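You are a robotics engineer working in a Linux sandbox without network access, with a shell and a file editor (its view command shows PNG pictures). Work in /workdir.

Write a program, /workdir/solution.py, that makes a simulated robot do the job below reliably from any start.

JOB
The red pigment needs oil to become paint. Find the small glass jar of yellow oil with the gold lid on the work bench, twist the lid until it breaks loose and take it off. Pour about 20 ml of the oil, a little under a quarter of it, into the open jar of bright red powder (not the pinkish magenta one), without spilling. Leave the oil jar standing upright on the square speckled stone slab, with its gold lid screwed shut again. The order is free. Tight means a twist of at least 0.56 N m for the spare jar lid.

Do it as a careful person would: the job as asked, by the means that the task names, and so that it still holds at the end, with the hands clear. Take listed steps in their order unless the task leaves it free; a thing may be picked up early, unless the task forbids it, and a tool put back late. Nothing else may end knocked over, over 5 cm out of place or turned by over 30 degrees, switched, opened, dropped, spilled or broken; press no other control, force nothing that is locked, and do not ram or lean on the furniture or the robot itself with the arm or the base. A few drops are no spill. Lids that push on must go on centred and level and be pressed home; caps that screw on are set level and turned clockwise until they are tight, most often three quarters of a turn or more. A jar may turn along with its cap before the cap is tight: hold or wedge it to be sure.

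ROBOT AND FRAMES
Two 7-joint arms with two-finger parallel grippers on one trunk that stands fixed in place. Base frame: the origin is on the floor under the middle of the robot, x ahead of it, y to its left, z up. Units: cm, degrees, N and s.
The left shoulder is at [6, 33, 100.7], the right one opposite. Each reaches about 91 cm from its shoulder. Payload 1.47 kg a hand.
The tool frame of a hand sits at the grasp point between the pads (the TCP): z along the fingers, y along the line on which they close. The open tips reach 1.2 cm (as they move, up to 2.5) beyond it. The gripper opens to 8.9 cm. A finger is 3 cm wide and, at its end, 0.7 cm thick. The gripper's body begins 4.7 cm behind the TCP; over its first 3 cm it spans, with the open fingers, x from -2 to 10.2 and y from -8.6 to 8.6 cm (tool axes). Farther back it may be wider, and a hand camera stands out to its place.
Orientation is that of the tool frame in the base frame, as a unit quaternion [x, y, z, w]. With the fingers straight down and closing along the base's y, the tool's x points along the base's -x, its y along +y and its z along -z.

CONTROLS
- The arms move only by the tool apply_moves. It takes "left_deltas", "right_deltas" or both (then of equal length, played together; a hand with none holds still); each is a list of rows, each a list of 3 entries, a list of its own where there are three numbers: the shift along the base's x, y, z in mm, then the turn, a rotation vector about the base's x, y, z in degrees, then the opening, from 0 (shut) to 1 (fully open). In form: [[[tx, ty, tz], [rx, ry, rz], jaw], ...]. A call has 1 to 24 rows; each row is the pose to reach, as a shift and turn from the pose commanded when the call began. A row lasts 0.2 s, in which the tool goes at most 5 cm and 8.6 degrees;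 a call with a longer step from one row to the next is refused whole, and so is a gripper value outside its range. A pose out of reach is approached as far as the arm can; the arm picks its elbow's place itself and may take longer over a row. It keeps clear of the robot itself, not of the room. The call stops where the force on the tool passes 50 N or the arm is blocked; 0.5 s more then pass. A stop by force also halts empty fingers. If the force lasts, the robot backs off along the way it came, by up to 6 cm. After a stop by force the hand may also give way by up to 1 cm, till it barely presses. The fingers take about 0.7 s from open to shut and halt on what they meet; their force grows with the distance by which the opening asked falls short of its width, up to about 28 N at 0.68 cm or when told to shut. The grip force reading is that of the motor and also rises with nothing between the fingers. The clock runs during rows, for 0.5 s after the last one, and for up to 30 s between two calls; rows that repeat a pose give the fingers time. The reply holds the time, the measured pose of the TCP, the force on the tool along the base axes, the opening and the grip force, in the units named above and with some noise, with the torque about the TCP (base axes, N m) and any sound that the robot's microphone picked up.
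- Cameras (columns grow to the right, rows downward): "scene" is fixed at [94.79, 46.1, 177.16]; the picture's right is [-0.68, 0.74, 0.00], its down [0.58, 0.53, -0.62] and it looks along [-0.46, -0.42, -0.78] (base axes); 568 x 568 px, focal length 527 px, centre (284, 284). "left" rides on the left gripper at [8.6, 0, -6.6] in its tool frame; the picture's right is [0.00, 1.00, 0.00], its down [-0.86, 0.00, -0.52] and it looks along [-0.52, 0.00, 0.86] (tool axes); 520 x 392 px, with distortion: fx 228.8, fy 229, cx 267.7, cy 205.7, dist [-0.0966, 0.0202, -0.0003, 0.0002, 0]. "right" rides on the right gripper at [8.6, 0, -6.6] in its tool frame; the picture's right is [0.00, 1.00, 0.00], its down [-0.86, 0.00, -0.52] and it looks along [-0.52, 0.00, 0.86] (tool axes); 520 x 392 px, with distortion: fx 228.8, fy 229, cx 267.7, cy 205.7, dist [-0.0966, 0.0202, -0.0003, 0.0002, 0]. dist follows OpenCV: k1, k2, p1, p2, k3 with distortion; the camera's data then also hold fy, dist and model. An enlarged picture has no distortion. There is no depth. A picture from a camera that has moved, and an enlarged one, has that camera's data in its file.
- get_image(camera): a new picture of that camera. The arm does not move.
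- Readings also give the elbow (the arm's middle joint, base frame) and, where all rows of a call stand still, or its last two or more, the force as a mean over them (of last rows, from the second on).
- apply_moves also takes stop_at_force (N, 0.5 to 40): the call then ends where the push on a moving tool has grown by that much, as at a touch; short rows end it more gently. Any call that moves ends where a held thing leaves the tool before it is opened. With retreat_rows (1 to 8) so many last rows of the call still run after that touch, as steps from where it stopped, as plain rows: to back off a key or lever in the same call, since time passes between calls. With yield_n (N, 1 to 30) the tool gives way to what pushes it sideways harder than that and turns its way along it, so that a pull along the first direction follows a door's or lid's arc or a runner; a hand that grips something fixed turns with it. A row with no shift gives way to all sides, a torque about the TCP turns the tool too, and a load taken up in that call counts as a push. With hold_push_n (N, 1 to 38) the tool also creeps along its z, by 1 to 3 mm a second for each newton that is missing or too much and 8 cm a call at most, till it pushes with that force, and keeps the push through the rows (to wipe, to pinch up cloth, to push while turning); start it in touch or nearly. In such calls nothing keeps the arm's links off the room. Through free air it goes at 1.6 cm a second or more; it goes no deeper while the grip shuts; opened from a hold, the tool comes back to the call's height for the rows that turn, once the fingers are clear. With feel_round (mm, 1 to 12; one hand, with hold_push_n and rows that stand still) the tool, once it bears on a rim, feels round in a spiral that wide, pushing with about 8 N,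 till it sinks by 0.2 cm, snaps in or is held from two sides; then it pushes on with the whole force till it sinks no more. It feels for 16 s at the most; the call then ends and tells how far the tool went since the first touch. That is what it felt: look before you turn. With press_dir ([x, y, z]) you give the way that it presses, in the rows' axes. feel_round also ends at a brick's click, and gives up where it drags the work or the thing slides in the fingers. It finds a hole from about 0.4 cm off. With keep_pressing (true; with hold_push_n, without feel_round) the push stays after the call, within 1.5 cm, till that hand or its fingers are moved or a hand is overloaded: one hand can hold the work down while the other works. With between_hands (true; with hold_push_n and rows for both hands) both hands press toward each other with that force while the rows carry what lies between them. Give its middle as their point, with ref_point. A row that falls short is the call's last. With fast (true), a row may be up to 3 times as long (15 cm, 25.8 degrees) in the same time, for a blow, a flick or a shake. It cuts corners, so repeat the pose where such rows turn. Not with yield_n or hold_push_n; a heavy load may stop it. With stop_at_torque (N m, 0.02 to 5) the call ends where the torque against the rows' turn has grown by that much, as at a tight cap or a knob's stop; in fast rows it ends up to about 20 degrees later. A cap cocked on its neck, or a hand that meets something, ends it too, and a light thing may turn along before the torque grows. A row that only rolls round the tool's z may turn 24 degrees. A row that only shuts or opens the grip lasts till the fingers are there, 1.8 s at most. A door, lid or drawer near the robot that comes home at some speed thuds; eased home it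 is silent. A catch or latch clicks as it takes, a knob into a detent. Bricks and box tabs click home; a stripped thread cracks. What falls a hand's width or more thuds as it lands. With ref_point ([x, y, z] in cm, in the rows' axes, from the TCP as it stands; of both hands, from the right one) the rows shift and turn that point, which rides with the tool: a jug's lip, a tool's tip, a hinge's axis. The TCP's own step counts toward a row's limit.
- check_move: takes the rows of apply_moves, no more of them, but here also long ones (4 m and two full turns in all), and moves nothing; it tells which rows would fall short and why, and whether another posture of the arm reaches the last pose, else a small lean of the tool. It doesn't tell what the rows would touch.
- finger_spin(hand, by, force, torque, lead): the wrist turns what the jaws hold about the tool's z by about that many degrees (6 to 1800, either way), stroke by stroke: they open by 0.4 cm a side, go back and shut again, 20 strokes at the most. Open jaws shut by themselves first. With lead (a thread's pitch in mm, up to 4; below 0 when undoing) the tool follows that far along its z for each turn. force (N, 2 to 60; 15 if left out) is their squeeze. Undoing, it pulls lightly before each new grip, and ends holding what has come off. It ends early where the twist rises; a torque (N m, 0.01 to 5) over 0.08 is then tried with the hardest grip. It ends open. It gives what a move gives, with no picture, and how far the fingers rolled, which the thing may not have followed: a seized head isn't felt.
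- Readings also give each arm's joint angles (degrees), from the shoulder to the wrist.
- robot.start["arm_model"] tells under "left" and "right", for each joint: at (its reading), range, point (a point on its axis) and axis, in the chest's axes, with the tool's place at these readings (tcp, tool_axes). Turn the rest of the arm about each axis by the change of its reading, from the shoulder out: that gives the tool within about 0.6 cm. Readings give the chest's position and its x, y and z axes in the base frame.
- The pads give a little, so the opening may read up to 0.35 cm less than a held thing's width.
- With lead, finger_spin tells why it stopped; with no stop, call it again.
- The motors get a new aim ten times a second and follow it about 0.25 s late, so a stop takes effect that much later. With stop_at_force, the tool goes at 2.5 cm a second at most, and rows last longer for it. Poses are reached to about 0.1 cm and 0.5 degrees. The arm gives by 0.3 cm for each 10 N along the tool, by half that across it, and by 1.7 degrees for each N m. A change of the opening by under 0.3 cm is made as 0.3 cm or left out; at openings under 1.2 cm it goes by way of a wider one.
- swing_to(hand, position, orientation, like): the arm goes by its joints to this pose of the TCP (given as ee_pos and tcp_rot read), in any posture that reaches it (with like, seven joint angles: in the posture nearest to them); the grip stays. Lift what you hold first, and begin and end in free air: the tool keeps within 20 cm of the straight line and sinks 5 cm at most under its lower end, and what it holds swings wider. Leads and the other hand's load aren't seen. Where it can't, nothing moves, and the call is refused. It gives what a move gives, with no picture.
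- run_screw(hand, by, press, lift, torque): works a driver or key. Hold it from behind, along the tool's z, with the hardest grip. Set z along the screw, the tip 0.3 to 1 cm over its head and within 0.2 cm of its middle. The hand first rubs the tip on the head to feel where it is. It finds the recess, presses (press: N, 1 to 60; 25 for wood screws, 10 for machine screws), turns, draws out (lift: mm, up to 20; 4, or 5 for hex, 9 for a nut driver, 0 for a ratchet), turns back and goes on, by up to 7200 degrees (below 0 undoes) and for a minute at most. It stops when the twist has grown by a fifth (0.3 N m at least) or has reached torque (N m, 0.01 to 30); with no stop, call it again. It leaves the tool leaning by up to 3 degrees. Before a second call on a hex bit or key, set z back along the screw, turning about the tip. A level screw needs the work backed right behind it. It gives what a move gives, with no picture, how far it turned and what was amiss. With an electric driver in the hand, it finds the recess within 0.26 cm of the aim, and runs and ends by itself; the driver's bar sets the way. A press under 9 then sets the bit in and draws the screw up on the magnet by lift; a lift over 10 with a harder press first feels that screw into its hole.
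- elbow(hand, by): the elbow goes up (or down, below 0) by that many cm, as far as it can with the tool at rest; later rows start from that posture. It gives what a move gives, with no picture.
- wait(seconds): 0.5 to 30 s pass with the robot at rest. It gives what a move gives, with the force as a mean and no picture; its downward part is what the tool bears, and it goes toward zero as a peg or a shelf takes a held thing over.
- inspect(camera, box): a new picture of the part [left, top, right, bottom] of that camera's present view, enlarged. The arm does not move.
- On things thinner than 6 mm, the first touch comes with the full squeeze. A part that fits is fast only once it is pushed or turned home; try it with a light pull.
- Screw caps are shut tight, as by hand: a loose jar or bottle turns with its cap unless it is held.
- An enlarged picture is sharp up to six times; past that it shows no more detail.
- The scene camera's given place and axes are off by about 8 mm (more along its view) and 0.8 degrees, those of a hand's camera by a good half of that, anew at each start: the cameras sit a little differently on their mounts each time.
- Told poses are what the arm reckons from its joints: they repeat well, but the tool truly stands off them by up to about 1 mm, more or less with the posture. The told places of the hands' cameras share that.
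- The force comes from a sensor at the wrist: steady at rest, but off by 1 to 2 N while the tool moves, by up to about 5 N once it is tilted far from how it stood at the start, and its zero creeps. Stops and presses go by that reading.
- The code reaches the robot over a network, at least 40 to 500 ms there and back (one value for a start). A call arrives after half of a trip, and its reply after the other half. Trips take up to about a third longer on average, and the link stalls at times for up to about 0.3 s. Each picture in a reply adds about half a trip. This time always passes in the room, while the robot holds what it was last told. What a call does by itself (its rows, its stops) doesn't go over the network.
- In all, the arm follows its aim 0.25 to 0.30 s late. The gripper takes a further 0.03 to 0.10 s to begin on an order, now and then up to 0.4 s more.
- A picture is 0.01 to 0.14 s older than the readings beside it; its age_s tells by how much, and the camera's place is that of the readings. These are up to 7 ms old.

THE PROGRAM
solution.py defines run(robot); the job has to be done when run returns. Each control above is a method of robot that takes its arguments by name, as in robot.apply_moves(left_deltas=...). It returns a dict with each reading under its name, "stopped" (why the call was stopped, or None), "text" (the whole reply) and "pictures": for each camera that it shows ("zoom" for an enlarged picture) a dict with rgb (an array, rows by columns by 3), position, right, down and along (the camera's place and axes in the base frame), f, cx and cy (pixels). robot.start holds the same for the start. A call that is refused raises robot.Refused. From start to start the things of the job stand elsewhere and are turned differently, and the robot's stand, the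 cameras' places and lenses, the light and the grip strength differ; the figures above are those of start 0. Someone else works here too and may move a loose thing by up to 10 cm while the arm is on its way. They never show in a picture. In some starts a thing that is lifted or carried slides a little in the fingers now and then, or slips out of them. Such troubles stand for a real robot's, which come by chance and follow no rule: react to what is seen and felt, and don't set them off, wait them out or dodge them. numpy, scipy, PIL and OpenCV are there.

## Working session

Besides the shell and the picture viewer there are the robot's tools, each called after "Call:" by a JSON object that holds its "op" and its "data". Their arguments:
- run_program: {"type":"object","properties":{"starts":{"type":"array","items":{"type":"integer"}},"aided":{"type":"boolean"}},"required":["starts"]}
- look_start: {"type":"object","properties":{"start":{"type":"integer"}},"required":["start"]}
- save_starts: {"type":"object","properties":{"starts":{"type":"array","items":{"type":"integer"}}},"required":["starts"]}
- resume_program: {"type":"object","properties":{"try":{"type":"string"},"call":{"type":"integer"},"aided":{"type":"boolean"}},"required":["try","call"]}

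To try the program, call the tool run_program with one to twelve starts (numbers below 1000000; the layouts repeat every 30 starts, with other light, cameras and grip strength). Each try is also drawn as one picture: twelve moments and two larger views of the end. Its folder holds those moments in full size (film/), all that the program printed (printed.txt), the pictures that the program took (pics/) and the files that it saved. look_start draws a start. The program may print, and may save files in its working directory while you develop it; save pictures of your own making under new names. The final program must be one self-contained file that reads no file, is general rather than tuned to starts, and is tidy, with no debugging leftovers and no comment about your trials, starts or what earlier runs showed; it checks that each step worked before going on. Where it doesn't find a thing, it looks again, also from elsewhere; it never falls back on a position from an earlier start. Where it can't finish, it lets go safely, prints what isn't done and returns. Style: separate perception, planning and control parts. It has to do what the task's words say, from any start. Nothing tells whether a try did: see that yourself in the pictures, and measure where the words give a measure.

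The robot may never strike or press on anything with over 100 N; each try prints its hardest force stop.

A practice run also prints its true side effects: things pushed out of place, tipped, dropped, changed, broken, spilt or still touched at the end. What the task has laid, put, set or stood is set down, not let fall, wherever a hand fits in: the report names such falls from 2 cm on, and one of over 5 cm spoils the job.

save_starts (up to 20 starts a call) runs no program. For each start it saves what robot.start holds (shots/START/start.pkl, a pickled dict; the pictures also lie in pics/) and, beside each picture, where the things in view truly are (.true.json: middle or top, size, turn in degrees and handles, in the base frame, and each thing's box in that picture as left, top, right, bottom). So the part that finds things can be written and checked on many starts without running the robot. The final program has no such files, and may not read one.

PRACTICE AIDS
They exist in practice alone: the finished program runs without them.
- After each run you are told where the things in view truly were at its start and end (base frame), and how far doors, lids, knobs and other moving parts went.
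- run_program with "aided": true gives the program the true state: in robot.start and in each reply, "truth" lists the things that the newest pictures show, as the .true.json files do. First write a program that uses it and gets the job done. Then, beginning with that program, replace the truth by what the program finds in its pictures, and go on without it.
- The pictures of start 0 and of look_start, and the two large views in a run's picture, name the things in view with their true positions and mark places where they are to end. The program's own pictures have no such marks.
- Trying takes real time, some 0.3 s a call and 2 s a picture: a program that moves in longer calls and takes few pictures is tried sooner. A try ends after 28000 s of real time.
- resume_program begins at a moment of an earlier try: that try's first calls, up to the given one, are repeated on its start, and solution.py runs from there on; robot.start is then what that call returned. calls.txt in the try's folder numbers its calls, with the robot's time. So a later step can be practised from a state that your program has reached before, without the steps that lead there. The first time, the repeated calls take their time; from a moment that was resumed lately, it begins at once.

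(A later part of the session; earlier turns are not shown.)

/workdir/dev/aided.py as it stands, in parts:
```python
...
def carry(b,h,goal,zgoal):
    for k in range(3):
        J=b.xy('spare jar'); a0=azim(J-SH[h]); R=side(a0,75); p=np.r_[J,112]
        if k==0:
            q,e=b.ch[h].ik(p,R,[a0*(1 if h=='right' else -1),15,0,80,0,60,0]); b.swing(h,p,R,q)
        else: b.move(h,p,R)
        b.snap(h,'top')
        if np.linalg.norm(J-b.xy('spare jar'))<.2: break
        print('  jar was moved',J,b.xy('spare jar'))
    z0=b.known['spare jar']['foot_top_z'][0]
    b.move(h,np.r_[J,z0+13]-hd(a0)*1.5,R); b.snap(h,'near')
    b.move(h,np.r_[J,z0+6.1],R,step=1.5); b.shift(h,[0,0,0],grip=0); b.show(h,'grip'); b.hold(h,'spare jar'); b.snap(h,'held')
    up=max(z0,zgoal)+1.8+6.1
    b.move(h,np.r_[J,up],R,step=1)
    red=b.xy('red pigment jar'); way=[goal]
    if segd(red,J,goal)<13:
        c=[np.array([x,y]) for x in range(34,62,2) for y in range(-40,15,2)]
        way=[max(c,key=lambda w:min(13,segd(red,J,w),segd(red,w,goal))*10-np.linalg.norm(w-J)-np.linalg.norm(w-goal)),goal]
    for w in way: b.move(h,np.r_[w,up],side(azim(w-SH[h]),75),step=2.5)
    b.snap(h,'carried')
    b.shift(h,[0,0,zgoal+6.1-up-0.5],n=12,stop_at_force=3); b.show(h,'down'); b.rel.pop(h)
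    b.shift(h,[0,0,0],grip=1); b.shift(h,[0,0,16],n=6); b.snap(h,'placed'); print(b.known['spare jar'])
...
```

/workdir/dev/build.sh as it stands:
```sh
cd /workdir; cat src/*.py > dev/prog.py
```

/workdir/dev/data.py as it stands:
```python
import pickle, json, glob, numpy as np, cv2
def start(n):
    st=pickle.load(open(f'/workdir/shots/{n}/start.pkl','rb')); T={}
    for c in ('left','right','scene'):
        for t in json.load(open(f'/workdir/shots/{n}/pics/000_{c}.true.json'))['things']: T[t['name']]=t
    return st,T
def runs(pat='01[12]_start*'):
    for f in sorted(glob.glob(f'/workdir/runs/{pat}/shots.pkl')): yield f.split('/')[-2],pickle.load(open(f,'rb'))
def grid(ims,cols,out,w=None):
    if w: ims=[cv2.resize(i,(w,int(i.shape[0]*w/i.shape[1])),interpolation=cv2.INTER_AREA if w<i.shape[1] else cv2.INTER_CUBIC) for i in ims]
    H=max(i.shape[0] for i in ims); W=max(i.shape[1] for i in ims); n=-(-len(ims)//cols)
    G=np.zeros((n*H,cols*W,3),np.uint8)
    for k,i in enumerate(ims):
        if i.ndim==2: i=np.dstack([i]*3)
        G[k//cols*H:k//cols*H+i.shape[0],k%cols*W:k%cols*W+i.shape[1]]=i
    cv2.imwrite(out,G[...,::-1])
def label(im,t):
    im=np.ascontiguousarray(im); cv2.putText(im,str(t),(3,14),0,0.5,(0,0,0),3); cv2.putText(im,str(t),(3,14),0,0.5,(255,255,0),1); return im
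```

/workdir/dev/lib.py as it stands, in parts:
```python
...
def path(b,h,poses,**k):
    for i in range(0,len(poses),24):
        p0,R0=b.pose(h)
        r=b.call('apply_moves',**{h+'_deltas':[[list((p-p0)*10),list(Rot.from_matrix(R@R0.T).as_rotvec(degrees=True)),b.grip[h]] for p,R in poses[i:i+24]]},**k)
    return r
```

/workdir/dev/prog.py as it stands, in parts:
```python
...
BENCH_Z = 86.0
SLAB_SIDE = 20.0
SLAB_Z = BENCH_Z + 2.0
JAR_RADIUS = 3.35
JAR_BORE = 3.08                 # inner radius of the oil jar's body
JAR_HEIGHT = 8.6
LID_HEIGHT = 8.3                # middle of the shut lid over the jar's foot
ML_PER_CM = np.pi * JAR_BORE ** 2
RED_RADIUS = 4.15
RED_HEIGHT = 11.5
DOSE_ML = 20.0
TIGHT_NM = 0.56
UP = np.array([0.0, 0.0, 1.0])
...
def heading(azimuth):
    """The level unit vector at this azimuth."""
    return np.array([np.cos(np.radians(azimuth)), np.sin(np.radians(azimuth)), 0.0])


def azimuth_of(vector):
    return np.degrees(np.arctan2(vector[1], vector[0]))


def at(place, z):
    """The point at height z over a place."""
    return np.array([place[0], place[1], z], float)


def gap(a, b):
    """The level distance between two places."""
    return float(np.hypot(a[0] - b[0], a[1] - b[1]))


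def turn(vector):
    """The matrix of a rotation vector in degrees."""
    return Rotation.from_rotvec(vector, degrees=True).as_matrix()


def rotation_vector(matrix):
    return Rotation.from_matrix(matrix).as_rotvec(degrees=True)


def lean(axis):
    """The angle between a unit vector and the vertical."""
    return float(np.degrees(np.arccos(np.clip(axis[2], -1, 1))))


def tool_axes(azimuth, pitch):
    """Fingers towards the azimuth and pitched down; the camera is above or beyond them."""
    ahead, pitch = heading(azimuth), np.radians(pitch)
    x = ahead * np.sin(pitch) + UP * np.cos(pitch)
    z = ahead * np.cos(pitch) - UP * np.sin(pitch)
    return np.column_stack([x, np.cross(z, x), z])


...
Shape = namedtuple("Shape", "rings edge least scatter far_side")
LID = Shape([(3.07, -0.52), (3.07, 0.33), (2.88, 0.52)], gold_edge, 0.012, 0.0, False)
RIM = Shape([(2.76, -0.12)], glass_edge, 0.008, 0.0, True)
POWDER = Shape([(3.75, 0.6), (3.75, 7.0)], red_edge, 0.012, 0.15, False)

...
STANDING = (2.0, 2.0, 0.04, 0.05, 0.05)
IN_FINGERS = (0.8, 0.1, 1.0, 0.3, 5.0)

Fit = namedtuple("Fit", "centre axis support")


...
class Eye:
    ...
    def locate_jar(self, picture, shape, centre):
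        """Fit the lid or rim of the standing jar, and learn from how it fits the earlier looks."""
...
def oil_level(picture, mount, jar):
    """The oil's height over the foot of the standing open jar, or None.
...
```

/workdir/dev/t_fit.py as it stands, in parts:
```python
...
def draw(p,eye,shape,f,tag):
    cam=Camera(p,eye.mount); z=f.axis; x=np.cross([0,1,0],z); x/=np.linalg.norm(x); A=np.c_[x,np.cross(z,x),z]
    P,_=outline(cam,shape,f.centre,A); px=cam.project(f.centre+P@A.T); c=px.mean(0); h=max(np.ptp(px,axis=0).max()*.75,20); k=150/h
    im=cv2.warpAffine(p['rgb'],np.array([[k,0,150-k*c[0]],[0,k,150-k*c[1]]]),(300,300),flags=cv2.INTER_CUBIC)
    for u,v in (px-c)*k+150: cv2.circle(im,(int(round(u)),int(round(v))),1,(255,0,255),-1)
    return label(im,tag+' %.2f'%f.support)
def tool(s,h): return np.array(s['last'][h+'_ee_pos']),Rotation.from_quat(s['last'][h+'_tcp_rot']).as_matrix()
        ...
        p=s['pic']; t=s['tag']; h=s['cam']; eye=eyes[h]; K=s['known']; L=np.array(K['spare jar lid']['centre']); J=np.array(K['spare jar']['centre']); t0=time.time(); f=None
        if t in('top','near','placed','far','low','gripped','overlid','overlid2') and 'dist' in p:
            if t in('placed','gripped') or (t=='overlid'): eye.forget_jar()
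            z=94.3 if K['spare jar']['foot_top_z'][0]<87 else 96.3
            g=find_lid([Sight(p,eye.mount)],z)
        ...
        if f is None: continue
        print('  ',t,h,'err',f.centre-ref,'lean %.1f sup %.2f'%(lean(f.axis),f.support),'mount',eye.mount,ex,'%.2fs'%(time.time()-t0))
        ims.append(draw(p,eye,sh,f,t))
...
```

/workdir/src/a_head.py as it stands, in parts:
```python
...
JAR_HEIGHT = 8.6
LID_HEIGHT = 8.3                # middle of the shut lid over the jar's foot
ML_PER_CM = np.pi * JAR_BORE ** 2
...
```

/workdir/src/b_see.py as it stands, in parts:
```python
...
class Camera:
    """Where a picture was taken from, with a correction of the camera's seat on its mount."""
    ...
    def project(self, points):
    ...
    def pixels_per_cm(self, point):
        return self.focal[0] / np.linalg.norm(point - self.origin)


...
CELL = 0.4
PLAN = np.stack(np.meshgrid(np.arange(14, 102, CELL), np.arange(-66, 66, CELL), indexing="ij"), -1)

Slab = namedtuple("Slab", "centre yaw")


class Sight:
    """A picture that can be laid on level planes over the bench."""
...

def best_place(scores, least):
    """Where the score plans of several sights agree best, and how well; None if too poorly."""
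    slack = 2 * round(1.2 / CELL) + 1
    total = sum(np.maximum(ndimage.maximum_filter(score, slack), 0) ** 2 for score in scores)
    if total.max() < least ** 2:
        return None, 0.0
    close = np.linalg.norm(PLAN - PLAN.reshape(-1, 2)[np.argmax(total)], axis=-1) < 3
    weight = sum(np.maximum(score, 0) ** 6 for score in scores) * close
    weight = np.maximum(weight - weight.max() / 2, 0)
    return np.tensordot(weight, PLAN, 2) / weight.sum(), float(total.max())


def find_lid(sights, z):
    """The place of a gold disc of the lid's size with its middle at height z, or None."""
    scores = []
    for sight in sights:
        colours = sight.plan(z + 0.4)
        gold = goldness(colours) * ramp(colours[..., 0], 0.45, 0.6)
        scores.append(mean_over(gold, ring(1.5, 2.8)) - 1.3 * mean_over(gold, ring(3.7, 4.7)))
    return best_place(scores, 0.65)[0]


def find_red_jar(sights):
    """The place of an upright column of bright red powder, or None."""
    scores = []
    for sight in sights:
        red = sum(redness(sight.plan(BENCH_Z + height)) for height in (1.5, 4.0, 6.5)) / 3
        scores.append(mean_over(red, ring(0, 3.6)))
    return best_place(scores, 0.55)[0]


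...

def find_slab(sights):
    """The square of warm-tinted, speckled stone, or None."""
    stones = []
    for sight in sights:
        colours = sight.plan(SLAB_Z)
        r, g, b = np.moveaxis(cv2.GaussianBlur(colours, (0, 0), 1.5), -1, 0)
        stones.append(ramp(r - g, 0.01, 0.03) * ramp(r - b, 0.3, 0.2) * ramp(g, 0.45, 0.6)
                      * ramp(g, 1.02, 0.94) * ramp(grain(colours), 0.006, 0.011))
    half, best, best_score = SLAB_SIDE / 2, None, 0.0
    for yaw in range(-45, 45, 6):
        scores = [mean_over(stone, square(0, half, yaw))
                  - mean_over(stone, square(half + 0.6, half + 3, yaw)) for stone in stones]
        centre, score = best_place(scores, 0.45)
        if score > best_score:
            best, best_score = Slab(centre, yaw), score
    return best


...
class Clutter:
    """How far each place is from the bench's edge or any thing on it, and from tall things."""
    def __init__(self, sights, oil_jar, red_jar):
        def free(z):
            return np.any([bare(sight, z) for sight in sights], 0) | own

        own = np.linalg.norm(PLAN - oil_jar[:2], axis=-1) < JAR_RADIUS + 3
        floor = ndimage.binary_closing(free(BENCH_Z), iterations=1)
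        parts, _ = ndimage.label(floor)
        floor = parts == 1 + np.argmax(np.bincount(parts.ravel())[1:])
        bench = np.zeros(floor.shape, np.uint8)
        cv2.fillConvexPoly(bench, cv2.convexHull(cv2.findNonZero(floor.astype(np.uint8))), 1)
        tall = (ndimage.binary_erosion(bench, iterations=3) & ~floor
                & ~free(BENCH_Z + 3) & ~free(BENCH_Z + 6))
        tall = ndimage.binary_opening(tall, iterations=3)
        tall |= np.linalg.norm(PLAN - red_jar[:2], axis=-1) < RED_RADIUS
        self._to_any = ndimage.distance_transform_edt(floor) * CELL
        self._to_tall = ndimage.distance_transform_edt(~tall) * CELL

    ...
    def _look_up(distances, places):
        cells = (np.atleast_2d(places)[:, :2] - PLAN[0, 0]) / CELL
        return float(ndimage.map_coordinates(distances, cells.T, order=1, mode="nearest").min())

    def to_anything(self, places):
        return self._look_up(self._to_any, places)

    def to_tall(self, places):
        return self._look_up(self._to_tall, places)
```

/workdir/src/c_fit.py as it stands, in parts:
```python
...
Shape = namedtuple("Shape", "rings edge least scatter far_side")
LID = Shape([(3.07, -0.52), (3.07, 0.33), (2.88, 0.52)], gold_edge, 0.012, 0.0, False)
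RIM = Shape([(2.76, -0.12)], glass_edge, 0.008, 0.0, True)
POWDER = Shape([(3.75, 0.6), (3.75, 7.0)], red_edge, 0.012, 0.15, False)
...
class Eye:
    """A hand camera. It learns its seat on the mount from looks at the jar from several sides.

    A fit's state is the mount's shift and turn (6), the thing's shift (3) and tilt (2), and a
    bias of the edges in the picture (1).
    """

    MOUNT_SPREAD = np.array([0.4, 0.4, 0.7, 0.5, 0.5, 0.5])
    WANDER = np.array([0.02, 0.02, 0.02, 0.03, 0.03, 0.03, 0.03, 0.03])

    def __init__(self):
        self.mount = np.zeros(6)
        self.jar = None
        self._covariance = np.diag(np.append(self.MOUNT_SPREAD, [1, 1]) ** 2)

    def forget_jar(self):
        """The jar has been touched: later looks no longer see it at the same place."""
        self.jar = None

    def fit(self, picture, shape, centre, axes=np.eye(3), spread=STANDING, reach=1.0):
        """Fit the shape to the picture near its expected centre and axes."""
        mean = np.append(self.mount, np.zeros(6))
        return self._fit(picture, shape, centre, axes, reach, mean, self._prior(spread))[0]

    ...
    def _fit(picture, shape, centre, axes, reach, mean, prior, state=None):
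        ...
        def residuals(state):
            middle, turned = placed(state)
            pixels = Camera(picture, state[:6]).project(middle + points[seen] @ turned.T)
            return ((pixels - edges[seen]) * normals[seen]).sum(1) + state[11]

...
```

```bash
cd /workdir; python3 - <<'E'
s=open('src/c_fit.py').read()
s=s.replace("[(3.07, -0.52), (3.07, 0.33), (2.88, 0.52)]","[(3.015, -0.52), (3.015, 0.28), (2.84, 0.47)]")
s=s.replace("MOUNT_SPREAD = np.array([0.4, 0.4, 0.7, 0.5, 0.5, 0.5])","MOUNT_SPREAD = np.array([0.35, 0.35, 0.65, 0.35, 0.35, 0.35])")
s=s.replace('''    def fit(self, picture''','''    def jar_pinched(self, tcp, closing):
        """The fingers have shut on the jar and pushed it to the middle between them."""
        if self.jar is not None:
            across = np.append(np.zeros(6), closing[:2])
            keep = np.eye(8) - np.outer(across, across)
            self.jar = self.jar + closing[:2] * (closing[:2] @ (tcp[:2] - self.jar))
            self._covariance = keep @ self._covariance @ keep + np.outer(across, across) * 0.04 ** 2

    def fit(self, picture''')
s=s.replace("return ((pixels - edges[seen]) * normals[seen]).sum(1) + state[11]","return ((pixels - edges[seen]) * normals[seen]).sum(1) + state[11] - 0.25")
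open('src/c_fit.py','w').write(s)
s=open('src/a_head.py').read()
s=s.replace("LID_HEIGHT = 8.3 ","LID_HEIGHT = 8.25")
open('src/a_head.py','w').write(s)
s=open('dev/t_fit.py').read()
s=s.replace("if t in('placed','gripped') or (t=='overlid'): eye.forget_jar()","if t in('placed','overlid','top') or (t=='far' and d['shots'][0]['cam']=='left'): eye.forget_jar()\n            if t in('gripped','held'): eye.jar_pinched(tool(s,h)[0],tool(s,h)[1][:,1])")
s=s.replace("if t in('top','near','placed'","if t in('top','near','held','placed'").replace("z=94.3 if K['spare jar']['foot_top_z'][0]<87 else 96.3","z=94.25 if K['spare jar']['foot_top_z'][0]<87 else 96.25")
s=s.replace("ims=[]\n","ims=[]; E={}\n").replace("        print('  ',t,h,'err'","        E.setdefault((t,h,'dist' in p),[]).append(np.r_[f.centre-ref,f.support]);\n        if 'level' in ex or len(sys.argv)>2: print('  ',t,h,'err'")
s+="  for k,v in E.items(): v=np.array(v); print(k,len(v),'mean',v.mean(0),'sd',v.std(0),'max',abs(v[:,:3]).max(0),'minsup',v[:,3].min().round(2))\n"
open('dev/t_fit.py','w').write(s)
E
sh dev/build.sh; python3 dev/t_fit.py '01[12]_start*'
```

```text
011_start1
   open right err [ 0.03  0.09 -0.11] lean 0.1 sup 0.96 mount [ 0.25  0.14 -0.75  0.1  -0.5   0.  ] tilt 0 level 3.510000000000044 0.05s
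   reseated right err [ 0.08  0.05 -0.12] lean 0.3 sup 1.00 mount [ 0.25  0.14 -0.75  0.1  -0.5   0.  ] tilt 0 level 2.670000000000062 0.04s
011_start3
   open right err [-0.05  0.03 -0.13] lean 0.4 sup 0.98 mount [ 0.6   0.28 -0.59  0.06 -0.25 -0.22] tilt 0 level 3.520000000000044 0.04s
   reseated right err [-0.09 -0.04 -0.1 ] lean 0.5 sup 0.96 mount [ 0.6   0.28 -0.59  0.06 -0.25 -0.22] tilt 0 level 2.7000000000000615 0.05s
012_start0
   open right err [ 0.    0.06 -0.11] lean 0.2 sup 0.98 mount [-0.01 -0.15  0.49 -0.56  0.13  0.1 ] tilt 0 level 3.5300000000000438 0.04s
   reseated right err [-0.03  0.08 -0.1 ] lean 0.3 sup 1.00 mount [-0.01 -0.15  0.49 -0.56  0.13  0.1 ] tilt 0 level 2.720000000000061 0.04s
012_start11
   open right err [ 0.01  0.09 -0.11] lean 0.5 sup 1.00 mount [ 0.1  -0.08 -0.26  0.05  0.5   0.46] tilt 0 level 3.5400000000000436 0.04s
   reseated right err [ 0.03  0.07 -0.11] lean 0.6 sup 0.96 mount [ 0.1  -0.08 -0.26  0.05  0.5   0.46] tilt 0 level 2.7500000000000604 0.04s
012_start13
   open right err [ 0.    0.05 -0.1 ] lean 0.2 sup 0.96 mount [-0.56 -0.16  0.39 -0.17  0.49  0.26] tilt 0 level 3.510000000000044 0.04s
   reseated right err [ 0.02  0.01 -0.11] lean 0.3 sup 0.92 mount [-0.56 -0.16  0.39 -0.17  0.49  0.26] tilt 0 level 2.6600000000000623 0.04s
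012_start17
   open right err [ 0.03  0.03 -0.11] lean 0.4 sup 0.98 mount [ 0.04  0.22  0.17 -0.21  0.36 -0.22] tilt 0 level 3.5500000000000433 0.04s
   reseated right err [-0.02  0.04 -0.13] lean 0.3 sup 0.96 mount [ 0.04  0.22  0.17 -0.21  0.36 -0.22] tilt 0 level 2.6600000000000623 0.04s
012_start2
   open right err [ 0.06  0.09 -0.12] lean 0.5 sup 1.00 mount [ 0.24  0.22  0.5  -0.48  0.65 -0.44] tilt 0 level 3.5500000000000433 0.04s
   reseated right err [-0.02  0.05 -0.11] lean 0.3 sup 0.98 mount [ 0.24  0.22  0.5  -0.48  0.65 -0.44] tilt 0 level 2.76000000000006 0.04s
012_start22
   open right err [ 0.28 -0.17 -0.14] lean 0.6 sup 1.00 mount [-0.09  0.09  0.24 -0.43  0.49 -0.54] tilt 0 level 3.610000000000042 0.04s
   reseated right err [ 0.36 -0.13 -0.12] lean 0.6 sup 0.88 mount [-0.09  0.09  0.24 -0.43  0.49 -0.54] tilt 0 level 2.8300000000000587 0.04s
012_start25
   open right err [-0.09 -0.09 -0.13] lean 0.5 sup 0.96 mount [-0.16  0.33  0.98 -0.23  0.01  0.04] tilt 0 level 3.5300000000000438 0.04s
   reseated right err [-0.11 -0.12 -0.13] lean 0.5 sup 0.98 mount [-0.16  0.33  0.98 -0.23  0.01  0.04] tilt 0 level 2.730000000000061 0.04s
012_start28
   open right err [-0.12 -0.1  -0.08] lean 0.3 sup 0.96 mount [ 0.01  0.04  0.16 -0.05 -0.3   0.38] tilt 0 level 3.570000000000043 0.04s
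   reseated right err [-0.07 -0.16 -0.07] lean 0.5 sup 1.00 mount [ 0.01  0.04  0.16 -0.05 -0.3   0.38] tilt 0 level 2.820000000000059 0.05s
012_start7
   open right err [ 0.01  0.07 -0.08] lean 0.3 sup 0.92 mount [-0.27  0.32  0.18 -0.08  0.04  0.41] tilt 0 level 3.5400000000000436 0.04s
   reseated right err [ 0.05  0.2  -0.08] lean 0.4 sup 0.81 mount [-0.27  0.32  0.18 -0.08  0.04  0.41] tilt 0 level 2.810000000000059 0.04s
012_start9
   open right err [-0.    0.04 -0.12] lean 0.3 sup 0.96 mount [-0.1  -0.64  0.32  0.04  0.4  -0.04] tilt 0 level 3.520000000000044 0.05s
   reseated right err [-0.04  0.01 -0.09] lean 0.4 sup 0.91 mount [-0.1  -0.64  0.32  0.04  0.4  -0.04] tilt 0 level 2.7500000000000604 0.04s
('top', 'right', True) 9 mean [ 0.1   0.15 -0.05  1.  ] sd [0.3  0.24 0.   0.  ] max [0.59 0.62 0.05] minsup 0.99
('near', 'right', True) 9 mean [ 0.01  0.04 -0.04  0.98] sd [0.27 0.31 0.   0.04] max [0.57 0.56 0.05] minsup 0.88
('held', 'right', True) 9 mean [ 0.04  0.04 -0.06  0.66] sd [0.27 0.1  0.01 0.04] max [0.61 0.25 0.07] minsup 0.59
('carried', 'right', True) 9 mean [ 0.02  0.04 -0.07  0.63] sd [0.18 0.16 0.05 0.15] max [0.39 0.35 0.16] minsup 0.45
('placed', 'right', True) 9 mean [ 0.03  0.01 -0.05  0.99] sd [0.21 0.15 0.   0.02] max [0.44 0.36 0.06] minsup 0.95
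('far', 'right', True) 12 mean [ 0.06 -0.01 -0.05  0.99] sd [0.09 0.11 0.02 0.01] max [0.28 0.27 0.08] minsup 0.95
('low', 'right', True) 12 mean [ 0.05 -0.02 -0.05  1.  ] sd [0.14 0.07 0.01 0.  ] max [0.47 0.17 0.08] minsup 0.99
('gripped', 'right', True) 12 mean [ 0.01 -0.04 -0.06  0.9 ] sd [0.1  0.09 0.01 0.06] max [0.33 0.22 0.08] minsup 0.81
('overlid', 'left', True) 12 mean [-0.04 -0.05 -0.05  0.95] sd [0.26 0.27 0.   0.03] max [0.5  0.68 0.05] minsup 0.91
('overlid2', 'left', True) 12 mean [-0.01  0.05 -0.06  0.99] sd [0.26 0.24 0.01 0.01] max [0.56 0.41 0.07] minsup 0.97
('lidheld', 'left', True) 12 mean [-0.04 -0.   -0.19  0.87] sd [0.1  0.18 0.03 0.03] max [0.19 0.33 0.23] minsup 0.83
('open', 'right', True) 12 mean [ 0.02  0.03 -0.08  0.96] sd [0.1  0.08 0.02 0.07] max [0.29 0.14 0.11] minsup 0.75
('open', 'right', False) 12 mean [ 0.01  0.01 -0.11  0.97] sd [0.09 0.08 0.02 0.02] max [0.28 0.17 0.14] minsup 0.92
('lifted', 'right', True) 12 mean [ 0.01  0.03 -0.09  0.74] sd [0.08 0.08 0.05 0.07] max [0.17 0.13 0.17] minsup 0.65
('pre0', 'right', True) 12 mean [ 0.01 -0.01 -0.14  0.74] sd [0.08 0.15 0.09 0.08] max [0.12 0.29 0.32] minsup 0.59
('pre45', 'right', True) 12 mean [ 0.05  0.12 -0.16  0.69] sd [0.09 0.16 0.06 0.09] max [0.21 0.48 0.29] minsup 0.49
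('pouring', 'right', True) 12 mean [ 0.02  0.04 -0.08  0.73] sd [0.08 0.2  0.07 0.08] max [0.15 0.53 0.16] minsup 0.52
('after', 'right', True) 12 mean [ 0.02 -0.01 -0.13  0.7 ] sd [0.16 0.21 0.14 0.11] max [0.48 0.51 0.46] minsup 0.5
('back', 'right', True) 12 mean [-0.   -0.03 -0.08  0.93] sd [0.14 0.09 0.04 0.06] max [0.38 0.18 0.16] minsup 0.79
('reseated', 'right', True) 12 mean [ 0.01  0.02 -0.07  0.93] sd [0.11 0.1  0.02 0.07] max [0.36 0.18 0.1 ] minsup 0.75
('reseated', 'right', False) 12 mean [ 0.02  0.   -0.11  0.95] sd [0.12 0.1  0.02 0.05] max [0.36 0.2  0.13] minsup 0.81
('lidback', 'left', True) 12 mean [ 0.   -0.01 -0.19  0.87] sd [0.12 0.19 0.04 0.04] max [0.2  0.37 0.26] minsup 0.81
('top', 'left', True) 15 mean [ 0.12 -0.09 -0.05  1.  ] sd [0.16 0.24 0.   0.  ] max [0.45 0.53 0.05] minsup 0.98
('near', 'left', True) 15 mean [ 0.1  -0.1  -0.05  1.  ] sd [0.18 0.22 0.   0.01] max [0.43 0.51 0.05] minsup 0.97
('held', 'left', True) 15 mean [ 0.13 -0.08 -0.06  0.68] sd [0.12 0.1  0.01 0.04] max [0.26 0.21 0.07] minsup 0.63
('carried', 'left', True) 15 mean [ 0.13 -0.02 -0.08  0.64] sd [0.14 0.07 0.04 0.05] max [0.33 0.14 0.13] minsup 0.57
('placed', 'left', True) 15 mean [ 0.13  0.02 -0.05  0.99] sd [0.15 0.07 0.   0.01] max [0.31 0.16 0.05] minsup 0.95
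```

```bash
cd /workdir; sed -i 's/RIM = Shape(\[(2.76, -0.12)\]/RIM = Shape([(2.76, -0.22)]/' src/c_fit.py; sh dev/build.sh; cat > dev/t_red.py <<'E'
import sys,time; sys.path.insert(0,'/workdir/dev')
from t_fit import *
M=pickle.load(open('/workdir/dev/mounts.pkl','rb')); ims=[]; E={}
if len(sys.argv)>1: r0,z0,r1,z1=map(float,sys.argv[1:5]); POWDER=POWDER._replace(rings=[(r0,z0),(r1,z1)])
for name,d in runs():
    L=[dict(pic=d['start']['pictures'][c],cam=c,tag='start',known=d['shots'][-1]['known']) for c in ('left','right')]+d['shots']
    for s in L:
        p=s['pic']; t=s['tag']; h=s['cam']; R=np.array(s['known']['red pigment jar']['centre'])
        if 'dist' not in p or t not in('start','top','placed','far','pre45','pouring','lifted'): continue
        e=Eye(); e.mount=M[name,h]; e._covariance*=.01
        u,v=Camera(p,e.mount).project(R)
        if not(0<u<520 and 0<v<392): continue
        g=find_red_jar([Sight(p,e.mount)])
        if g is None: E.setdefault(t+' none',[]).append([0,0,0]); continue
        f=e.fit(p,POWDER,at(g,BENCH_Z),spread=(3,3,.3,.05,.05),reach=2.5)
        E.setdefault(t,[]).append([gap(g,R),gap(f.centre,R),f.support]); ims.append(draw(p,e,POWDER,f,t+' %.1f %.1f'%(gap(g,R),gap(f.centre,R))))
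for k,v in E.items(): print(k,len(v),np.median(v,0),np.max(v,0),np.min(v,0))
grid(ims[:63],9,'/workdir/pics/m1.png',210)
E
python3 dev/t_red.py
```

```text
start 23 [1.03 0.5  0.8 ] [1.76 1.03 0.97] [0.57 0.15 0.52]
top 11 [1.38 0.46 0.65] [1.86 0.78 0.8 ] [0.7  0.27 0.31]
placed 5 [1.25 0.58 0.4 ] [3.19 1.89 0.95] [0.68 0.13 0.37]
pre45 12 [1.78 0.52 0.41] [2.17 0.93 0.7 ] [1.55 0.11 0.28]
pouring 3 [3.77 0.75 0.25] [3.96 3.6  0.26] [3.74 0.5  0.2 ]
start none 1 [0. 0. 0.] [0 0 0] [0 0 0]
far 1 [3.23 0.51 0.47] [3.23 0.51 0.47] [3.23 0.51 0.47]
far none 1 [0. 0. 0.] [0 0 0] [0 0 0]
```

View /workdir/pics/m1.png

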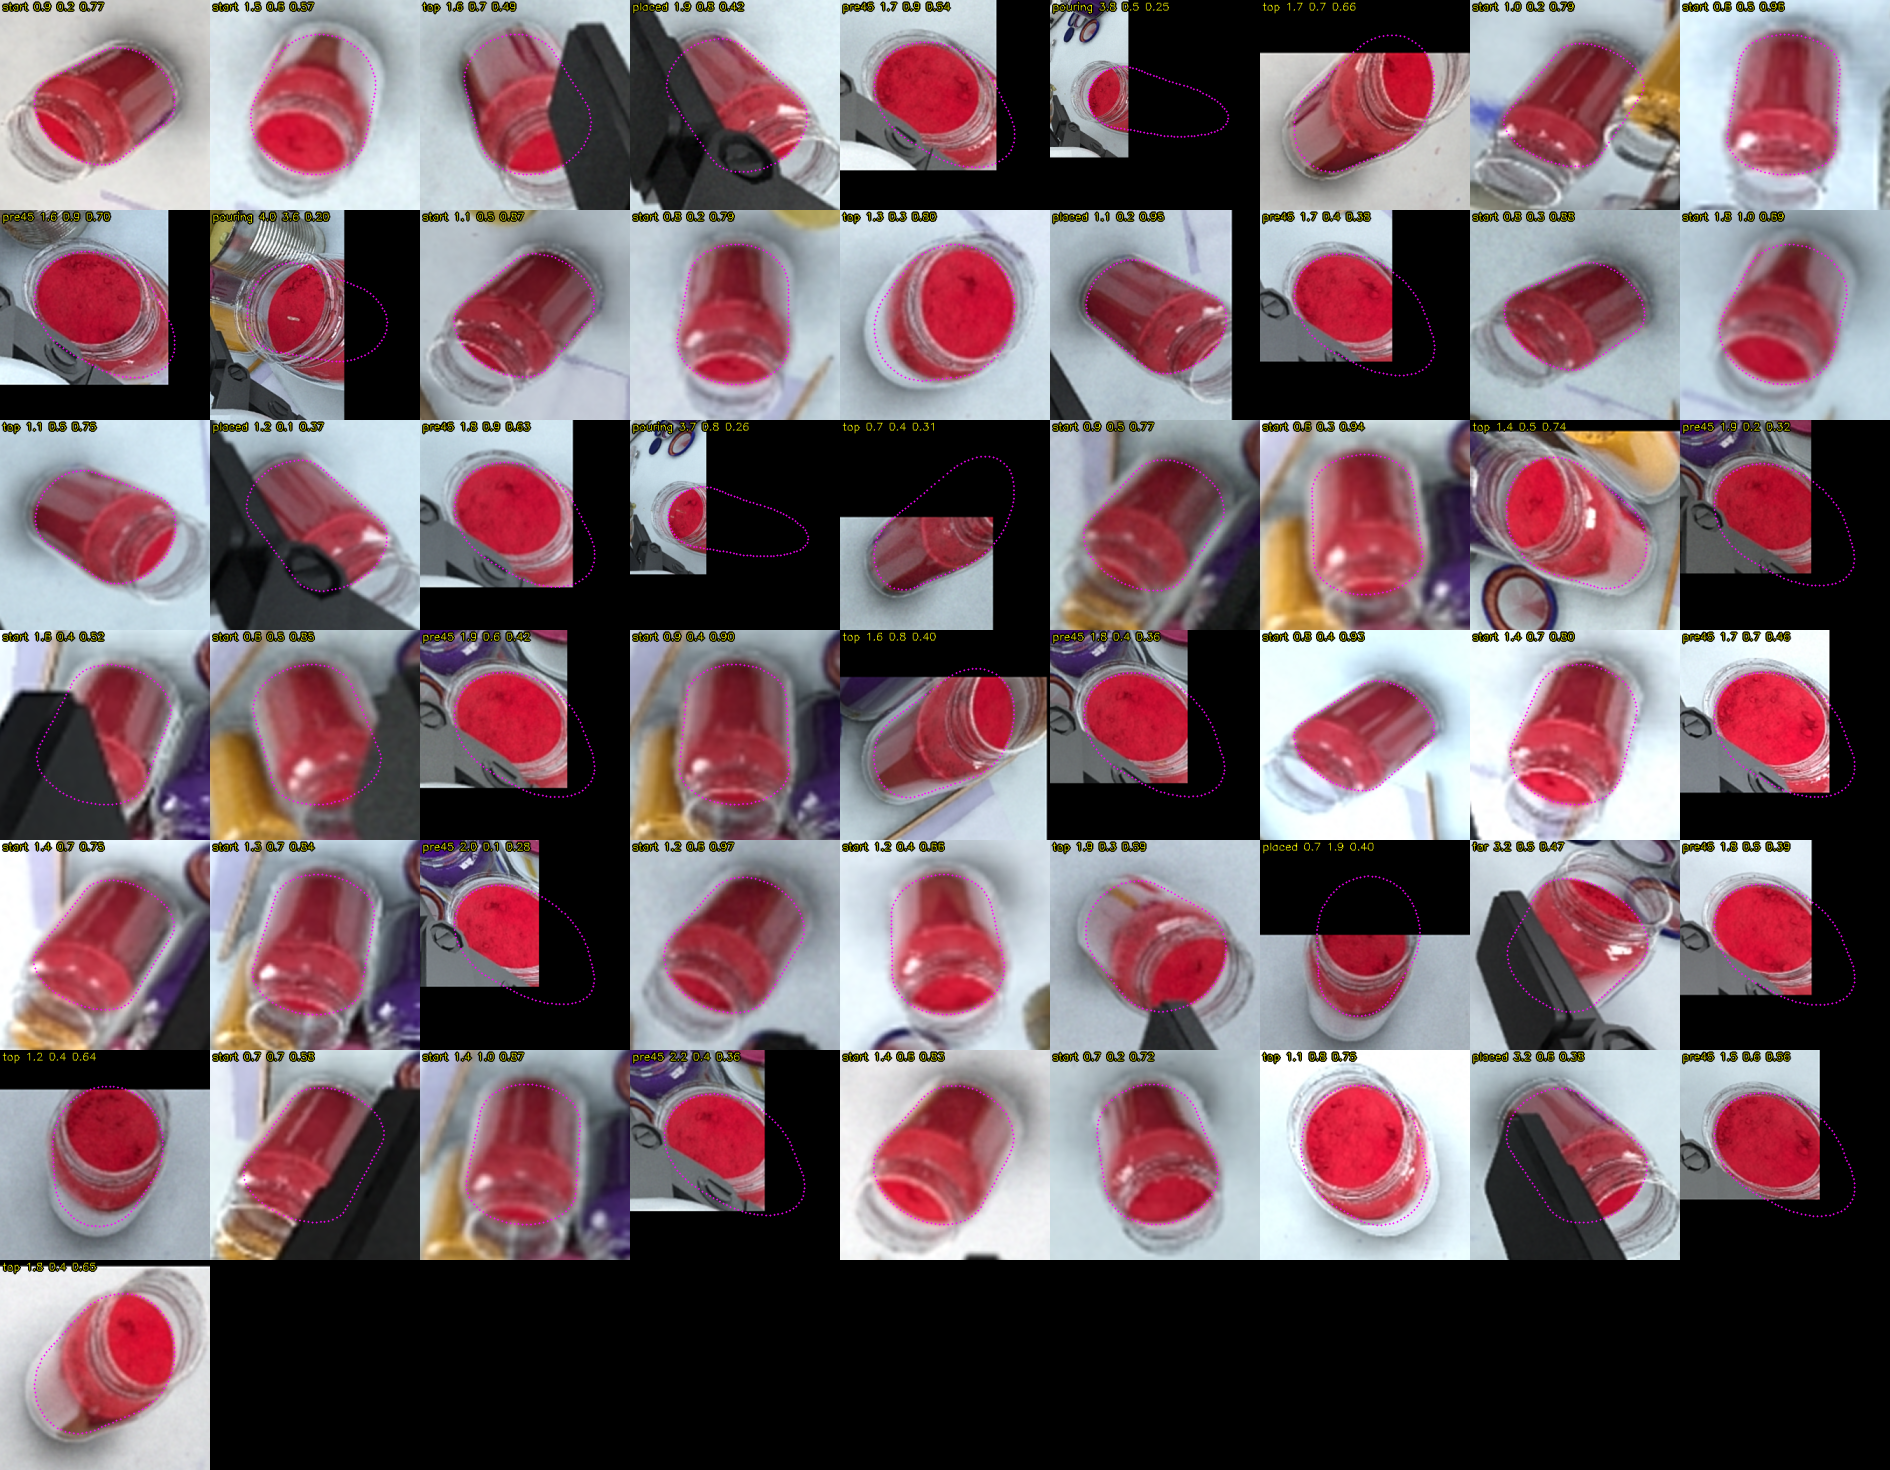

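```bash
cd /workdir; cat > /tmp/a.py <<'E'
import sys; sys.path.insert(0,'/workdir/dev')
from t_fit import *
name,d=next(runs('012_start7')); p=dict([s for s in d['shots'] if s['tag']=='pre45'][0]['pic'])
az=60; dd=heading(az); u=heading(az-90); R0=tool_axes(az,8); lip=R0.T@(dd*.8+u*2.6+UP*3.9); red=np.array([60,-20,97.5])
im=p['rgb'].copy()
for k,(t,back,side,up) in enumerate([(45,0,0,13.7),(45,7,0,13.7),(45,7,2,16),(45,10,0,15),(50,7,0,15),(40,8,3,15)]):
    R=turn(dd*t)@R0; tcp=red-u*(.7+side)-dd*back+UP*up-R@lip
    q=dict(p); q['position']=tcp+R@[8.6,0,-6.6]; q['right']=R@[0,1,0]; q['down']=R@[-.857,0,-.515]; q['along']=R@[-.515,0,.857]
    cam=Camera(q); a=np.radians(np.arange(0,360,8)); P=red+np.c_[3.75*np.cos(a),3.75*np.sin(a),0*a-4.2]
    v=red-[0,0,4.2]-cam.origin; print(k,t,back,side,up,'elev',np.degrees(np.arctan2(-v[2],np.hypot(*v[:2]))).round(),'dist',np.linalg.norm(v).round(),tcp)
    for x,y in cam.project(P): cv2.circle(im,(int(x),int(y)),1,[(255,0,255),(0,255,0),(255,255,0),(0,255,255),(255,255,255),(0,0,0)][k],-1)
grid([im],1,'/workdir/pics/m1.png',900)
# volume model
def level_left(t,head=0.,z0=.45,rl=2.45,zl=8.5):
    z,x=np.meshgrid(np.arange(z0,zl,.02)+.01,np.arange(-3.1,3.1,.02),indexing='ij'); r=np.interp(z,[6.2,6.8,7.25],[3.08,2.85,rl])
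    w=2*np.sqrt(np.maximum(r*r-x*x,0)); c,s=np.cos(np.radians(t)),np.sin(np.radians(t))
    return z0+(w*(z*c-x*s<zl*c-rl*s+head)).sum()*4e-4/ML_PER_CM
for t in (60,62,64,66,68,70,71,72,74,76,80): print(t,[round(level_left(t,h),3) for h in (0,.1,.2,.3)])
E
python3 /tmp/a.py
```

```text
0 45 0 0 13.7 elev 75.0 dist 24.0 [ 55.01 -18.04 110.28]
1 45 7 0 13.7 elev 61.0 dist 27.0 [ 51.51 -24.11 110.28]
2 45 7 2 16 elev 63.0 dist 29.0 [ 49.78 -23.11 112.58]
3 45 10 0 15 elev 57.0 dist 30.0 [ 50.01 -26.7  111.58]
4 50 7 0 15 elev 62.0 dist 28.0 [ 51.46 -24.08 111.98]
5 40 8 3 15 elev 60.0 dist 29.0 [ 48.5  -23.52 111.18]
60 [np.float64(4.133), np.float64(4.293), np.float64(4.454), np.float64(4.615)]
62 [np.float64(3.856), np.float64(4.015), np.float64(4.175), np.float64(4.337)]
64 [np.float64(3.582), np.float64(3.739), np.float64(3.898), np.float64(4.059)]
66 [np.float64(3.313), np.float64(3.468), np.float64(3.625), np.float64(3.784)]
68 [np.float64(3.051), np.float64(3.203), np.float64(3.358), np.float64(3.515)]
70 [np.float64(2.797), np.float64(2.946), np.float64(3.097), np.float64(3.251)]
71 [np.float64(2.673), np.float64(2.82), np.float64(2.97), np.float64(3.122)]
72 [np.float64(2.551), np.float64(2.696), np.float64(2.844), np.float64(2.995)]
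74 [np.float64(2.313), np.float64(2.454), np.float64(2.598), np.float64(2.746)]
76 [np.float64(2.085), np.float64(2.221), np.float64(2.361), np.float64(2.504)]
80 [np.float64(1.656), np.float64(1.782), np.float64(1.913), np.float64(2.047)]
```

View /workdir/pics/m1.png

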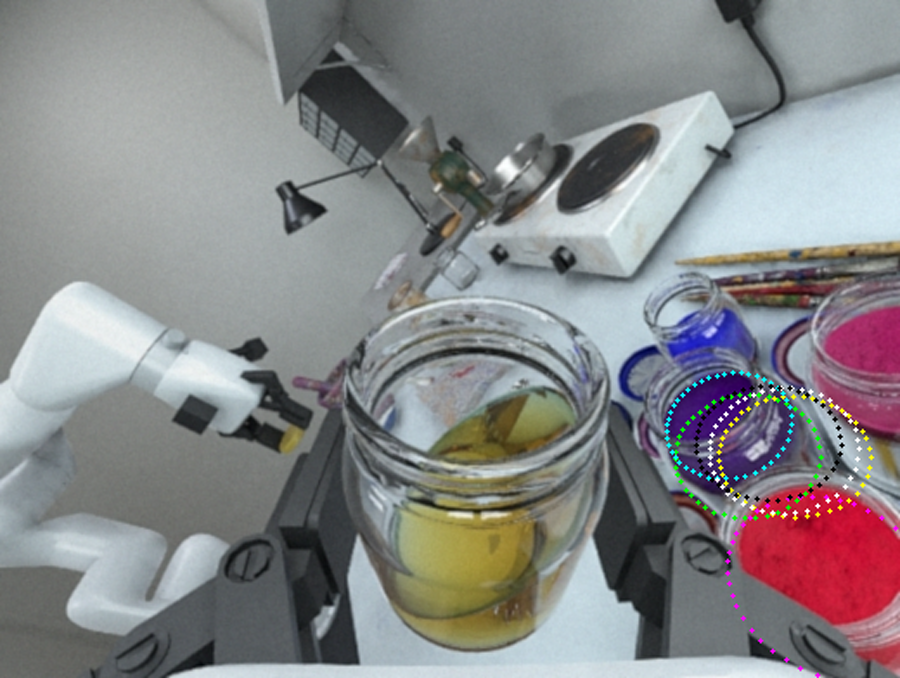

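```bash
cd /workdir; python3 - <<'E'
s=open('src/b_see.py').read()
s=s.replace('''Slab = namedtuple("Slab", "centre yaw")

''','''
class Slab(namedtuple("Slab", "centre yaw")):
    def outside(self, places):
        """How far the places lie outside the slab's square; below 0 on the slab."""
        offsets = np.asarray(places)[..., :2] - self.centre
        sides = np.array([heading(self.yaw), heading(self.yaw + 90)])[:, :2]
        return abs(offsets @ sides.T).max(-1) - SLAB_SIDE / 2

''')
s=s.replace('''def best_place(scores, least):
    """Where the score plans of several sights agree best, and how well; None if too poorly."""
''','''def around(place, radius):
    """The cells of the plan within this distance of a place."""
    return np.linalg.norm(PLAN - place[:2], axis=-1) < radius


def best_place(scores, least, where):
    """Where the score plans of several sights agree best, and how well; None if too poorly."""
''')
s=s.replace("** 2 for score in scores)\n    if total","** 2 for score in scores) * where\n    if total")
s=s.replace("    close = np.linalg.norm(PLAN - PLAN.reshape(-1, 2)[np.argmax(total)], axis=-1) < 3\n","    close = around(PLAN.reshape(-1, 2)[np.argmax(total)], 3)\n")
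s=s.replace("def find_lid(sights, z):","def find_lid(sights, z, where=True):").replace("best_place(scores, 0.65)","best_place(scores, 0.65, where)")
s=s.replace("def find_red_jar(sights):","def find_red_jar(sights, where=True):").replace("best_place(scores, 0.55)","best_place(scores, 0.55, where)")
s=s.replace("def find_slab(sights):","def find_slab(sights, where=True):").replace("best_place(scores, 0.45)","best_place(scores, 0.45, where)")
s=s.replace("own = np.linalg.norm(PLAN - oil_jar[:2], axis=-1) < JAR_RADIUS + 3","own = around(oil_jar, JAR_RADIUS + 3)")
s=s.replace("tall |= np.linalg.norm(PLAN - red_jar[:2], axis=-1) < RED_RADIUS\n","if red_jar is not None:\n            tall |= around(red_jar, RED_RADIUS)\n")
s=s.replace('''        cells = (np.atleast_2d(places)[:, :2] - PLAN[0, 0]) / CELL
        return float(ndimage.map_coordinates(distances, cells.T, order=1, mode="nearest").min())''','''        cells = (np.atleast_2d(places)[:, :2] - PLAN[0, 0]) / CELL
        return ndimage.map_coordinates(distances, cells.T, order=1, mode="nearest")''')
open('src/b_see.py','w').write(s)
s=open('src/c_fit.py').read()
s=s.replace("POWDER = Shape([(3.75, 0.6), (3.75, 7.0)]","POWDER = Shape([(3.75, 5.0), (3.75, 7.3)]")
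s=s.replace("IN_FINGERS = (0.8, 0.1, 1.0, 0.3, 5.0)\n","IN_FINGERS = (0.8, 0.1, 1.0, 0.3, 5.0)\nON_NECK = (0.3, 0.3, 0.5, 4.0, 4.0)\nFILLED = (3.0, 3.0, 0.4, 0.05, 0.05)\n")
open('src/c_fit.py','w').write(s)
E
cat > src/d_plan.py <<'E'
# ======================================================================================
# Planning
# ======================================================================================

SHOULDER = {"left": np.array([6.0, 33.0]), "right": np.array([6.0, -33.0])}
PARKED = {"left": (36.0, 28.0, 122.0), "right": (34.0, -30.0, 122.0)}
LOOKOUTS = [{"left": (44.0, 30.0, 126.0), "right": (44.0, -30.0, 126.0)},
            {"left": (54.0, 16.0, 124.0), "right": (54.0, -22.0, 124.0)},
            {"left": (34.0, 42.0, 128.0), "right": (34.0, -44.0, 128.0)}]

# Joint angles near which the arms stay clear of their limits in each kind of grasp.
HOLD_POSTURE = [15, 0, 0, 150, 118, 62, -150]
LID_POSTURE = [30, 15, 0, 75, 0, 88, 100]

TOP_PITCH, TOP_GRASP_HEIGHT = 75.0, 6.1             # carrying the shut jar from above
HOLD_PITCH, HOLD_HEIGHT, HOLD_SHORT = 8.0, 4.7, 0.8  # holding it from the side
LID_GRASP_ABOVE = 1.55                              # the TCP over the middle of the lid

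# Where both hands can work on the jar, and from which sides the holder can come.
WORK_X, WORK_Y, WORK_AZIMUTHS = (42, 52), (-6, 6), (50, 55, 60, 65, 70)

Station = namedtuple("Station", "place azimuth")


def top_posture(name, azimuth):
    return [azimuth if name == "right" else -azimuth, 15, 0, 80, 0, 60, 0]


def shortfall(distances, wanted):
    return float(np.mean(np.maximum(wanted - distances, 0) ** 2))


def station_cost(station, clutter, slab):
    """How badly things crowd the jar and the holder's way to it; 0 if all is free."""
    way = station.place - np.outer(np.arange(0, 35, 3), heading(station.azimuth)[:2])
    cost = shortfall(clutter.to_tall(way).min(), 12.5)
    cost += shortfall(clutter.to_anything(station.place), 7)
    return cost + (0 if slab is None else shortfall(slab.outside(station.place), 8))


def choose_station(jar, clutter, slab):
    """The best place to open the jar: where it stands, if that will do."""
    places = [np.array([x, y], float) for x in range(WORK_X[0], WORK_X[1] + 1, 2)
              for y in range(WORK_Y[0], WORK_Y[1] + 1, 2)]
    middle = np.mean(places, 0)
    if np.all(abs(jar - middle) < np.ptp(places, axis=0) / 2 + 1):
        places.append(jar)

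    def cost(station):
        return (2 * station_cost(station, clutter, slab) + gap(station.place, middle)
                + 0.2 * abs(station.azimuth - 63) + (0 if station.place is jar else 12))
    return min((Station(place, azimuth) for place in places for azimuth in WORK_AZIMUTHS), key=cost)


def choose_top_azimuth(name, jar, clutter):
    """The way to turn the hand over the jar so that its open fingers clear the neighbours."""
    straight = azimuth_of(jar - SHOULDER[name])

    def cost(twist):
        flanks = jar + np.outer([-7.5, -5, 5, 7.5], heading(straight + twist + 90)[:2])
        return shortfall(clutter.to_tall(flanks).min(), 3.5) + abs(twist) / 30
    return straight + min(range(-60, 61, 15), key=cost)


def carry_route(start, goal, clutter):
    """Places about 2 cm apart along a short way that keeps the hand clear of tall things."""
    def through(via):
        return np.vstack([np.linspace(a, b, int(gap(a, b) / 2) + 2)[1:]
                          for a, b in ((start, via), (via, goal))])

    def cost(via):
        crowding = np.maximum(9 - clutter.to_tall(through(via)), 0)
        return gap(start, via) + gap(via, goal) + np.sum(crowding ** 2)

    vias = [via for via in PLAN[::7, ::7].reshape(-1, 2)
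            if gap(start, via) + gap(via, goal) < gap(start, goal) + 30]
    vias = [via for via, free in zip(vias, clutter.to_anything(vias)) if free > 3]
    return through(min([(start + goal) / 2] + vias, key=cost))


def slab_goal(slab):
    """The slab's middle, or a little nearer where that is a long reach for the left arm."""
    outwards = slab.centre - SHOULDER["left"]
    distance = np.linalg.norm(outwards)
    return slab.centre - outwards / distance * np.clip(distance - 72, 0, 4)


def holder_pose(jar, azimuth):
    """The holder's TCP and axes when it grips the standing jar."""
    return (at(jar, BENCH_Z + HOLD_HEIGHT) - HOLD_SHORT * heading(azimuth),
            tool_axes(azimuth, HOLD_PITCH))


def level_left(tilt):
    """The level (upright) of the oil that stays in the jar when it is held at this tilt."""
    floor, lip_z, lip_radius, bulge, step = 0.45, 8.5, 2.45, 0.2, 0.02
    z, x = np.meshgrid(np.arange(floor + step / 2, lip_z, step), np.arange(-3.1, 3.1, step))
    radius = np.interp(z, [6.2, 6.8, 7.25], [JAR_BORE, 2.85, lip_radius])
    chord = 2 * np.sqrt(np.maximum(radius ** 2 - x ** 2, 0))
    cos, sin, _ = heading(tilt)
    below = z * cos - x * sin < lip_z * cos - lip_radius * sin + bulge
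    return floor + np.sum(chord * below) * step ** 2 / ML_PER_CM


def tilt_for(level):
    """The tilt at which the oil runs out down to this level."""
    tilts = np.arange(90, 45, -2.5)
    return float(np.interp(level, [level_left(tilt) for tilt in tilts], tilts))


class Pour:
    """Poses of the holder that tip the jar about the hand's line, with its lip over the red jar."""

    LOOK_TILT, LOOK_RAISE = 45.0, 7.0

    def __init__(self, red_jar, azimuth, mouth):
        """mouth is the middle of the oil jar's mouth in the holder's tool frame."""
        self.red_jar, self.azimuth, self.mouth = red_jar, azimuth, mouth

    def pose(self, tilt, raised=0.0, back=0.0):
        ahead, pouring = heading(self.azimuth), heading(self.azimuth - 90)
        upright = tool_axes(self.azimuth, HOLD_PITCH)
        axes = turn(ahead * tilt) @ upright
        lip = self.mouth + upright.T @ pouring * 2.6
        clearance = 4.2 + 0.12 * max(66 - tilt, 0) + raised
        aim = at(self.red_jar, BENCH_Z + RED_HEIGHT + clearance) - 0.7 * pouring - back * ahead
        return aim - axes @ lip, axes

    def path(self, first, last, rows):
        """Poses from one (tilt, raised, back) to another."""
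        return [self.pose(*stage) for stage in np.linspace(first, last, rows + 1)[1:]]


E
cat > src/e_hand.py <<'E'
# ======================================================================================
# Control: the hands
# ======================================================================================

class Unfinished(Exception):
    """A step could not be done."""


class Link:
    """The robot, with its latest readings."""

    def __init__(self, robot):
        self.robot, self.readings = robot, robot.start

    def call(self, control, **arguments):
        try:
            reply = getattr(self.robot, control)(**arguments)
        except self.robot.Refused as refusal:
            raise Unfinished(f"{control} was refused: {refusal}") from refusal
        if "left_ee_pos" in reply:
            self.readings = reply
        return reply

    def picture(self, camera):
        return self.call("get_image", camera=camera)["pictures"][camera]

    def wait(self, seconds):
        self.call("wait", seconds=seconds)


class Hand:
    """One arm with its gripper and camera."""

    def __init__(self, link, name):
        self.link, self.name, self.eye = link, name, Eye()
        self.opening = 1.0

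    def _read(self, what):
        return np.array(self.link.readings[f"{self.name}_{what}"], float)

    @property
    def position(self):
        return self._read("ee_pos")

    @property
    def axes(self):
        return Rotation.from_quat(self._read("tcp_rot")).as_matrix()

    @property
    def width(self):
        return float(self._read("grip_width"))

    @property
    def twist(self):
        """The torque on the tool about the vertical."""
        return float(self._read("wrist_torque")[2])

    def look(self):
        return self.link.picture(self.name)

    def zoom(self, picture, point, radius):
        """An enlarged picture of what lies within the radius of a point in the picture."""
        camera = Camera(picture, self.eye.mount)
        size = np.array(picture["rgb"].shape[1::-1])
        half = size / 2 * min(2 * radius * camera.pixels_per_cm(point) / size[1], 1)
        middle = np.clip(camera.project(point), half, size - half)
        box = [int(edge) for edge in (*(middle - half), *(middle + half))]
        return self.link.call("inspect", camera=self.name, box=box)["pictures"]["zoom"]

    def _rows(self, poses):
        position, axes = self.position, self.axes
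        return {f"{self.name}_deltas": [
            [((p - position) * 10).tolist(), rotation_vector(a @ axes.T).tolist(), self.opening]
            for p, a in poses]}

    def reaches(self, poses):
        return "fall short" not in self.link.call("check_move", **self._rows(poses))["text"]

    def try_follow(self, poses, **options):
        """Run through the poses, one row each. Returns why the hand stopped short, or None."""
        for first in range(0, len(poses), 24):
            reply = self.link.call("apply_moves", **self._rows(poses[first:first + 24]), **options)
            if reply["stopped"]:
                return reply["stopped"]
        position, axes = poses[-1]
        astray = np.linalg.norm(rotation_vector(axes @ self.axes.T))
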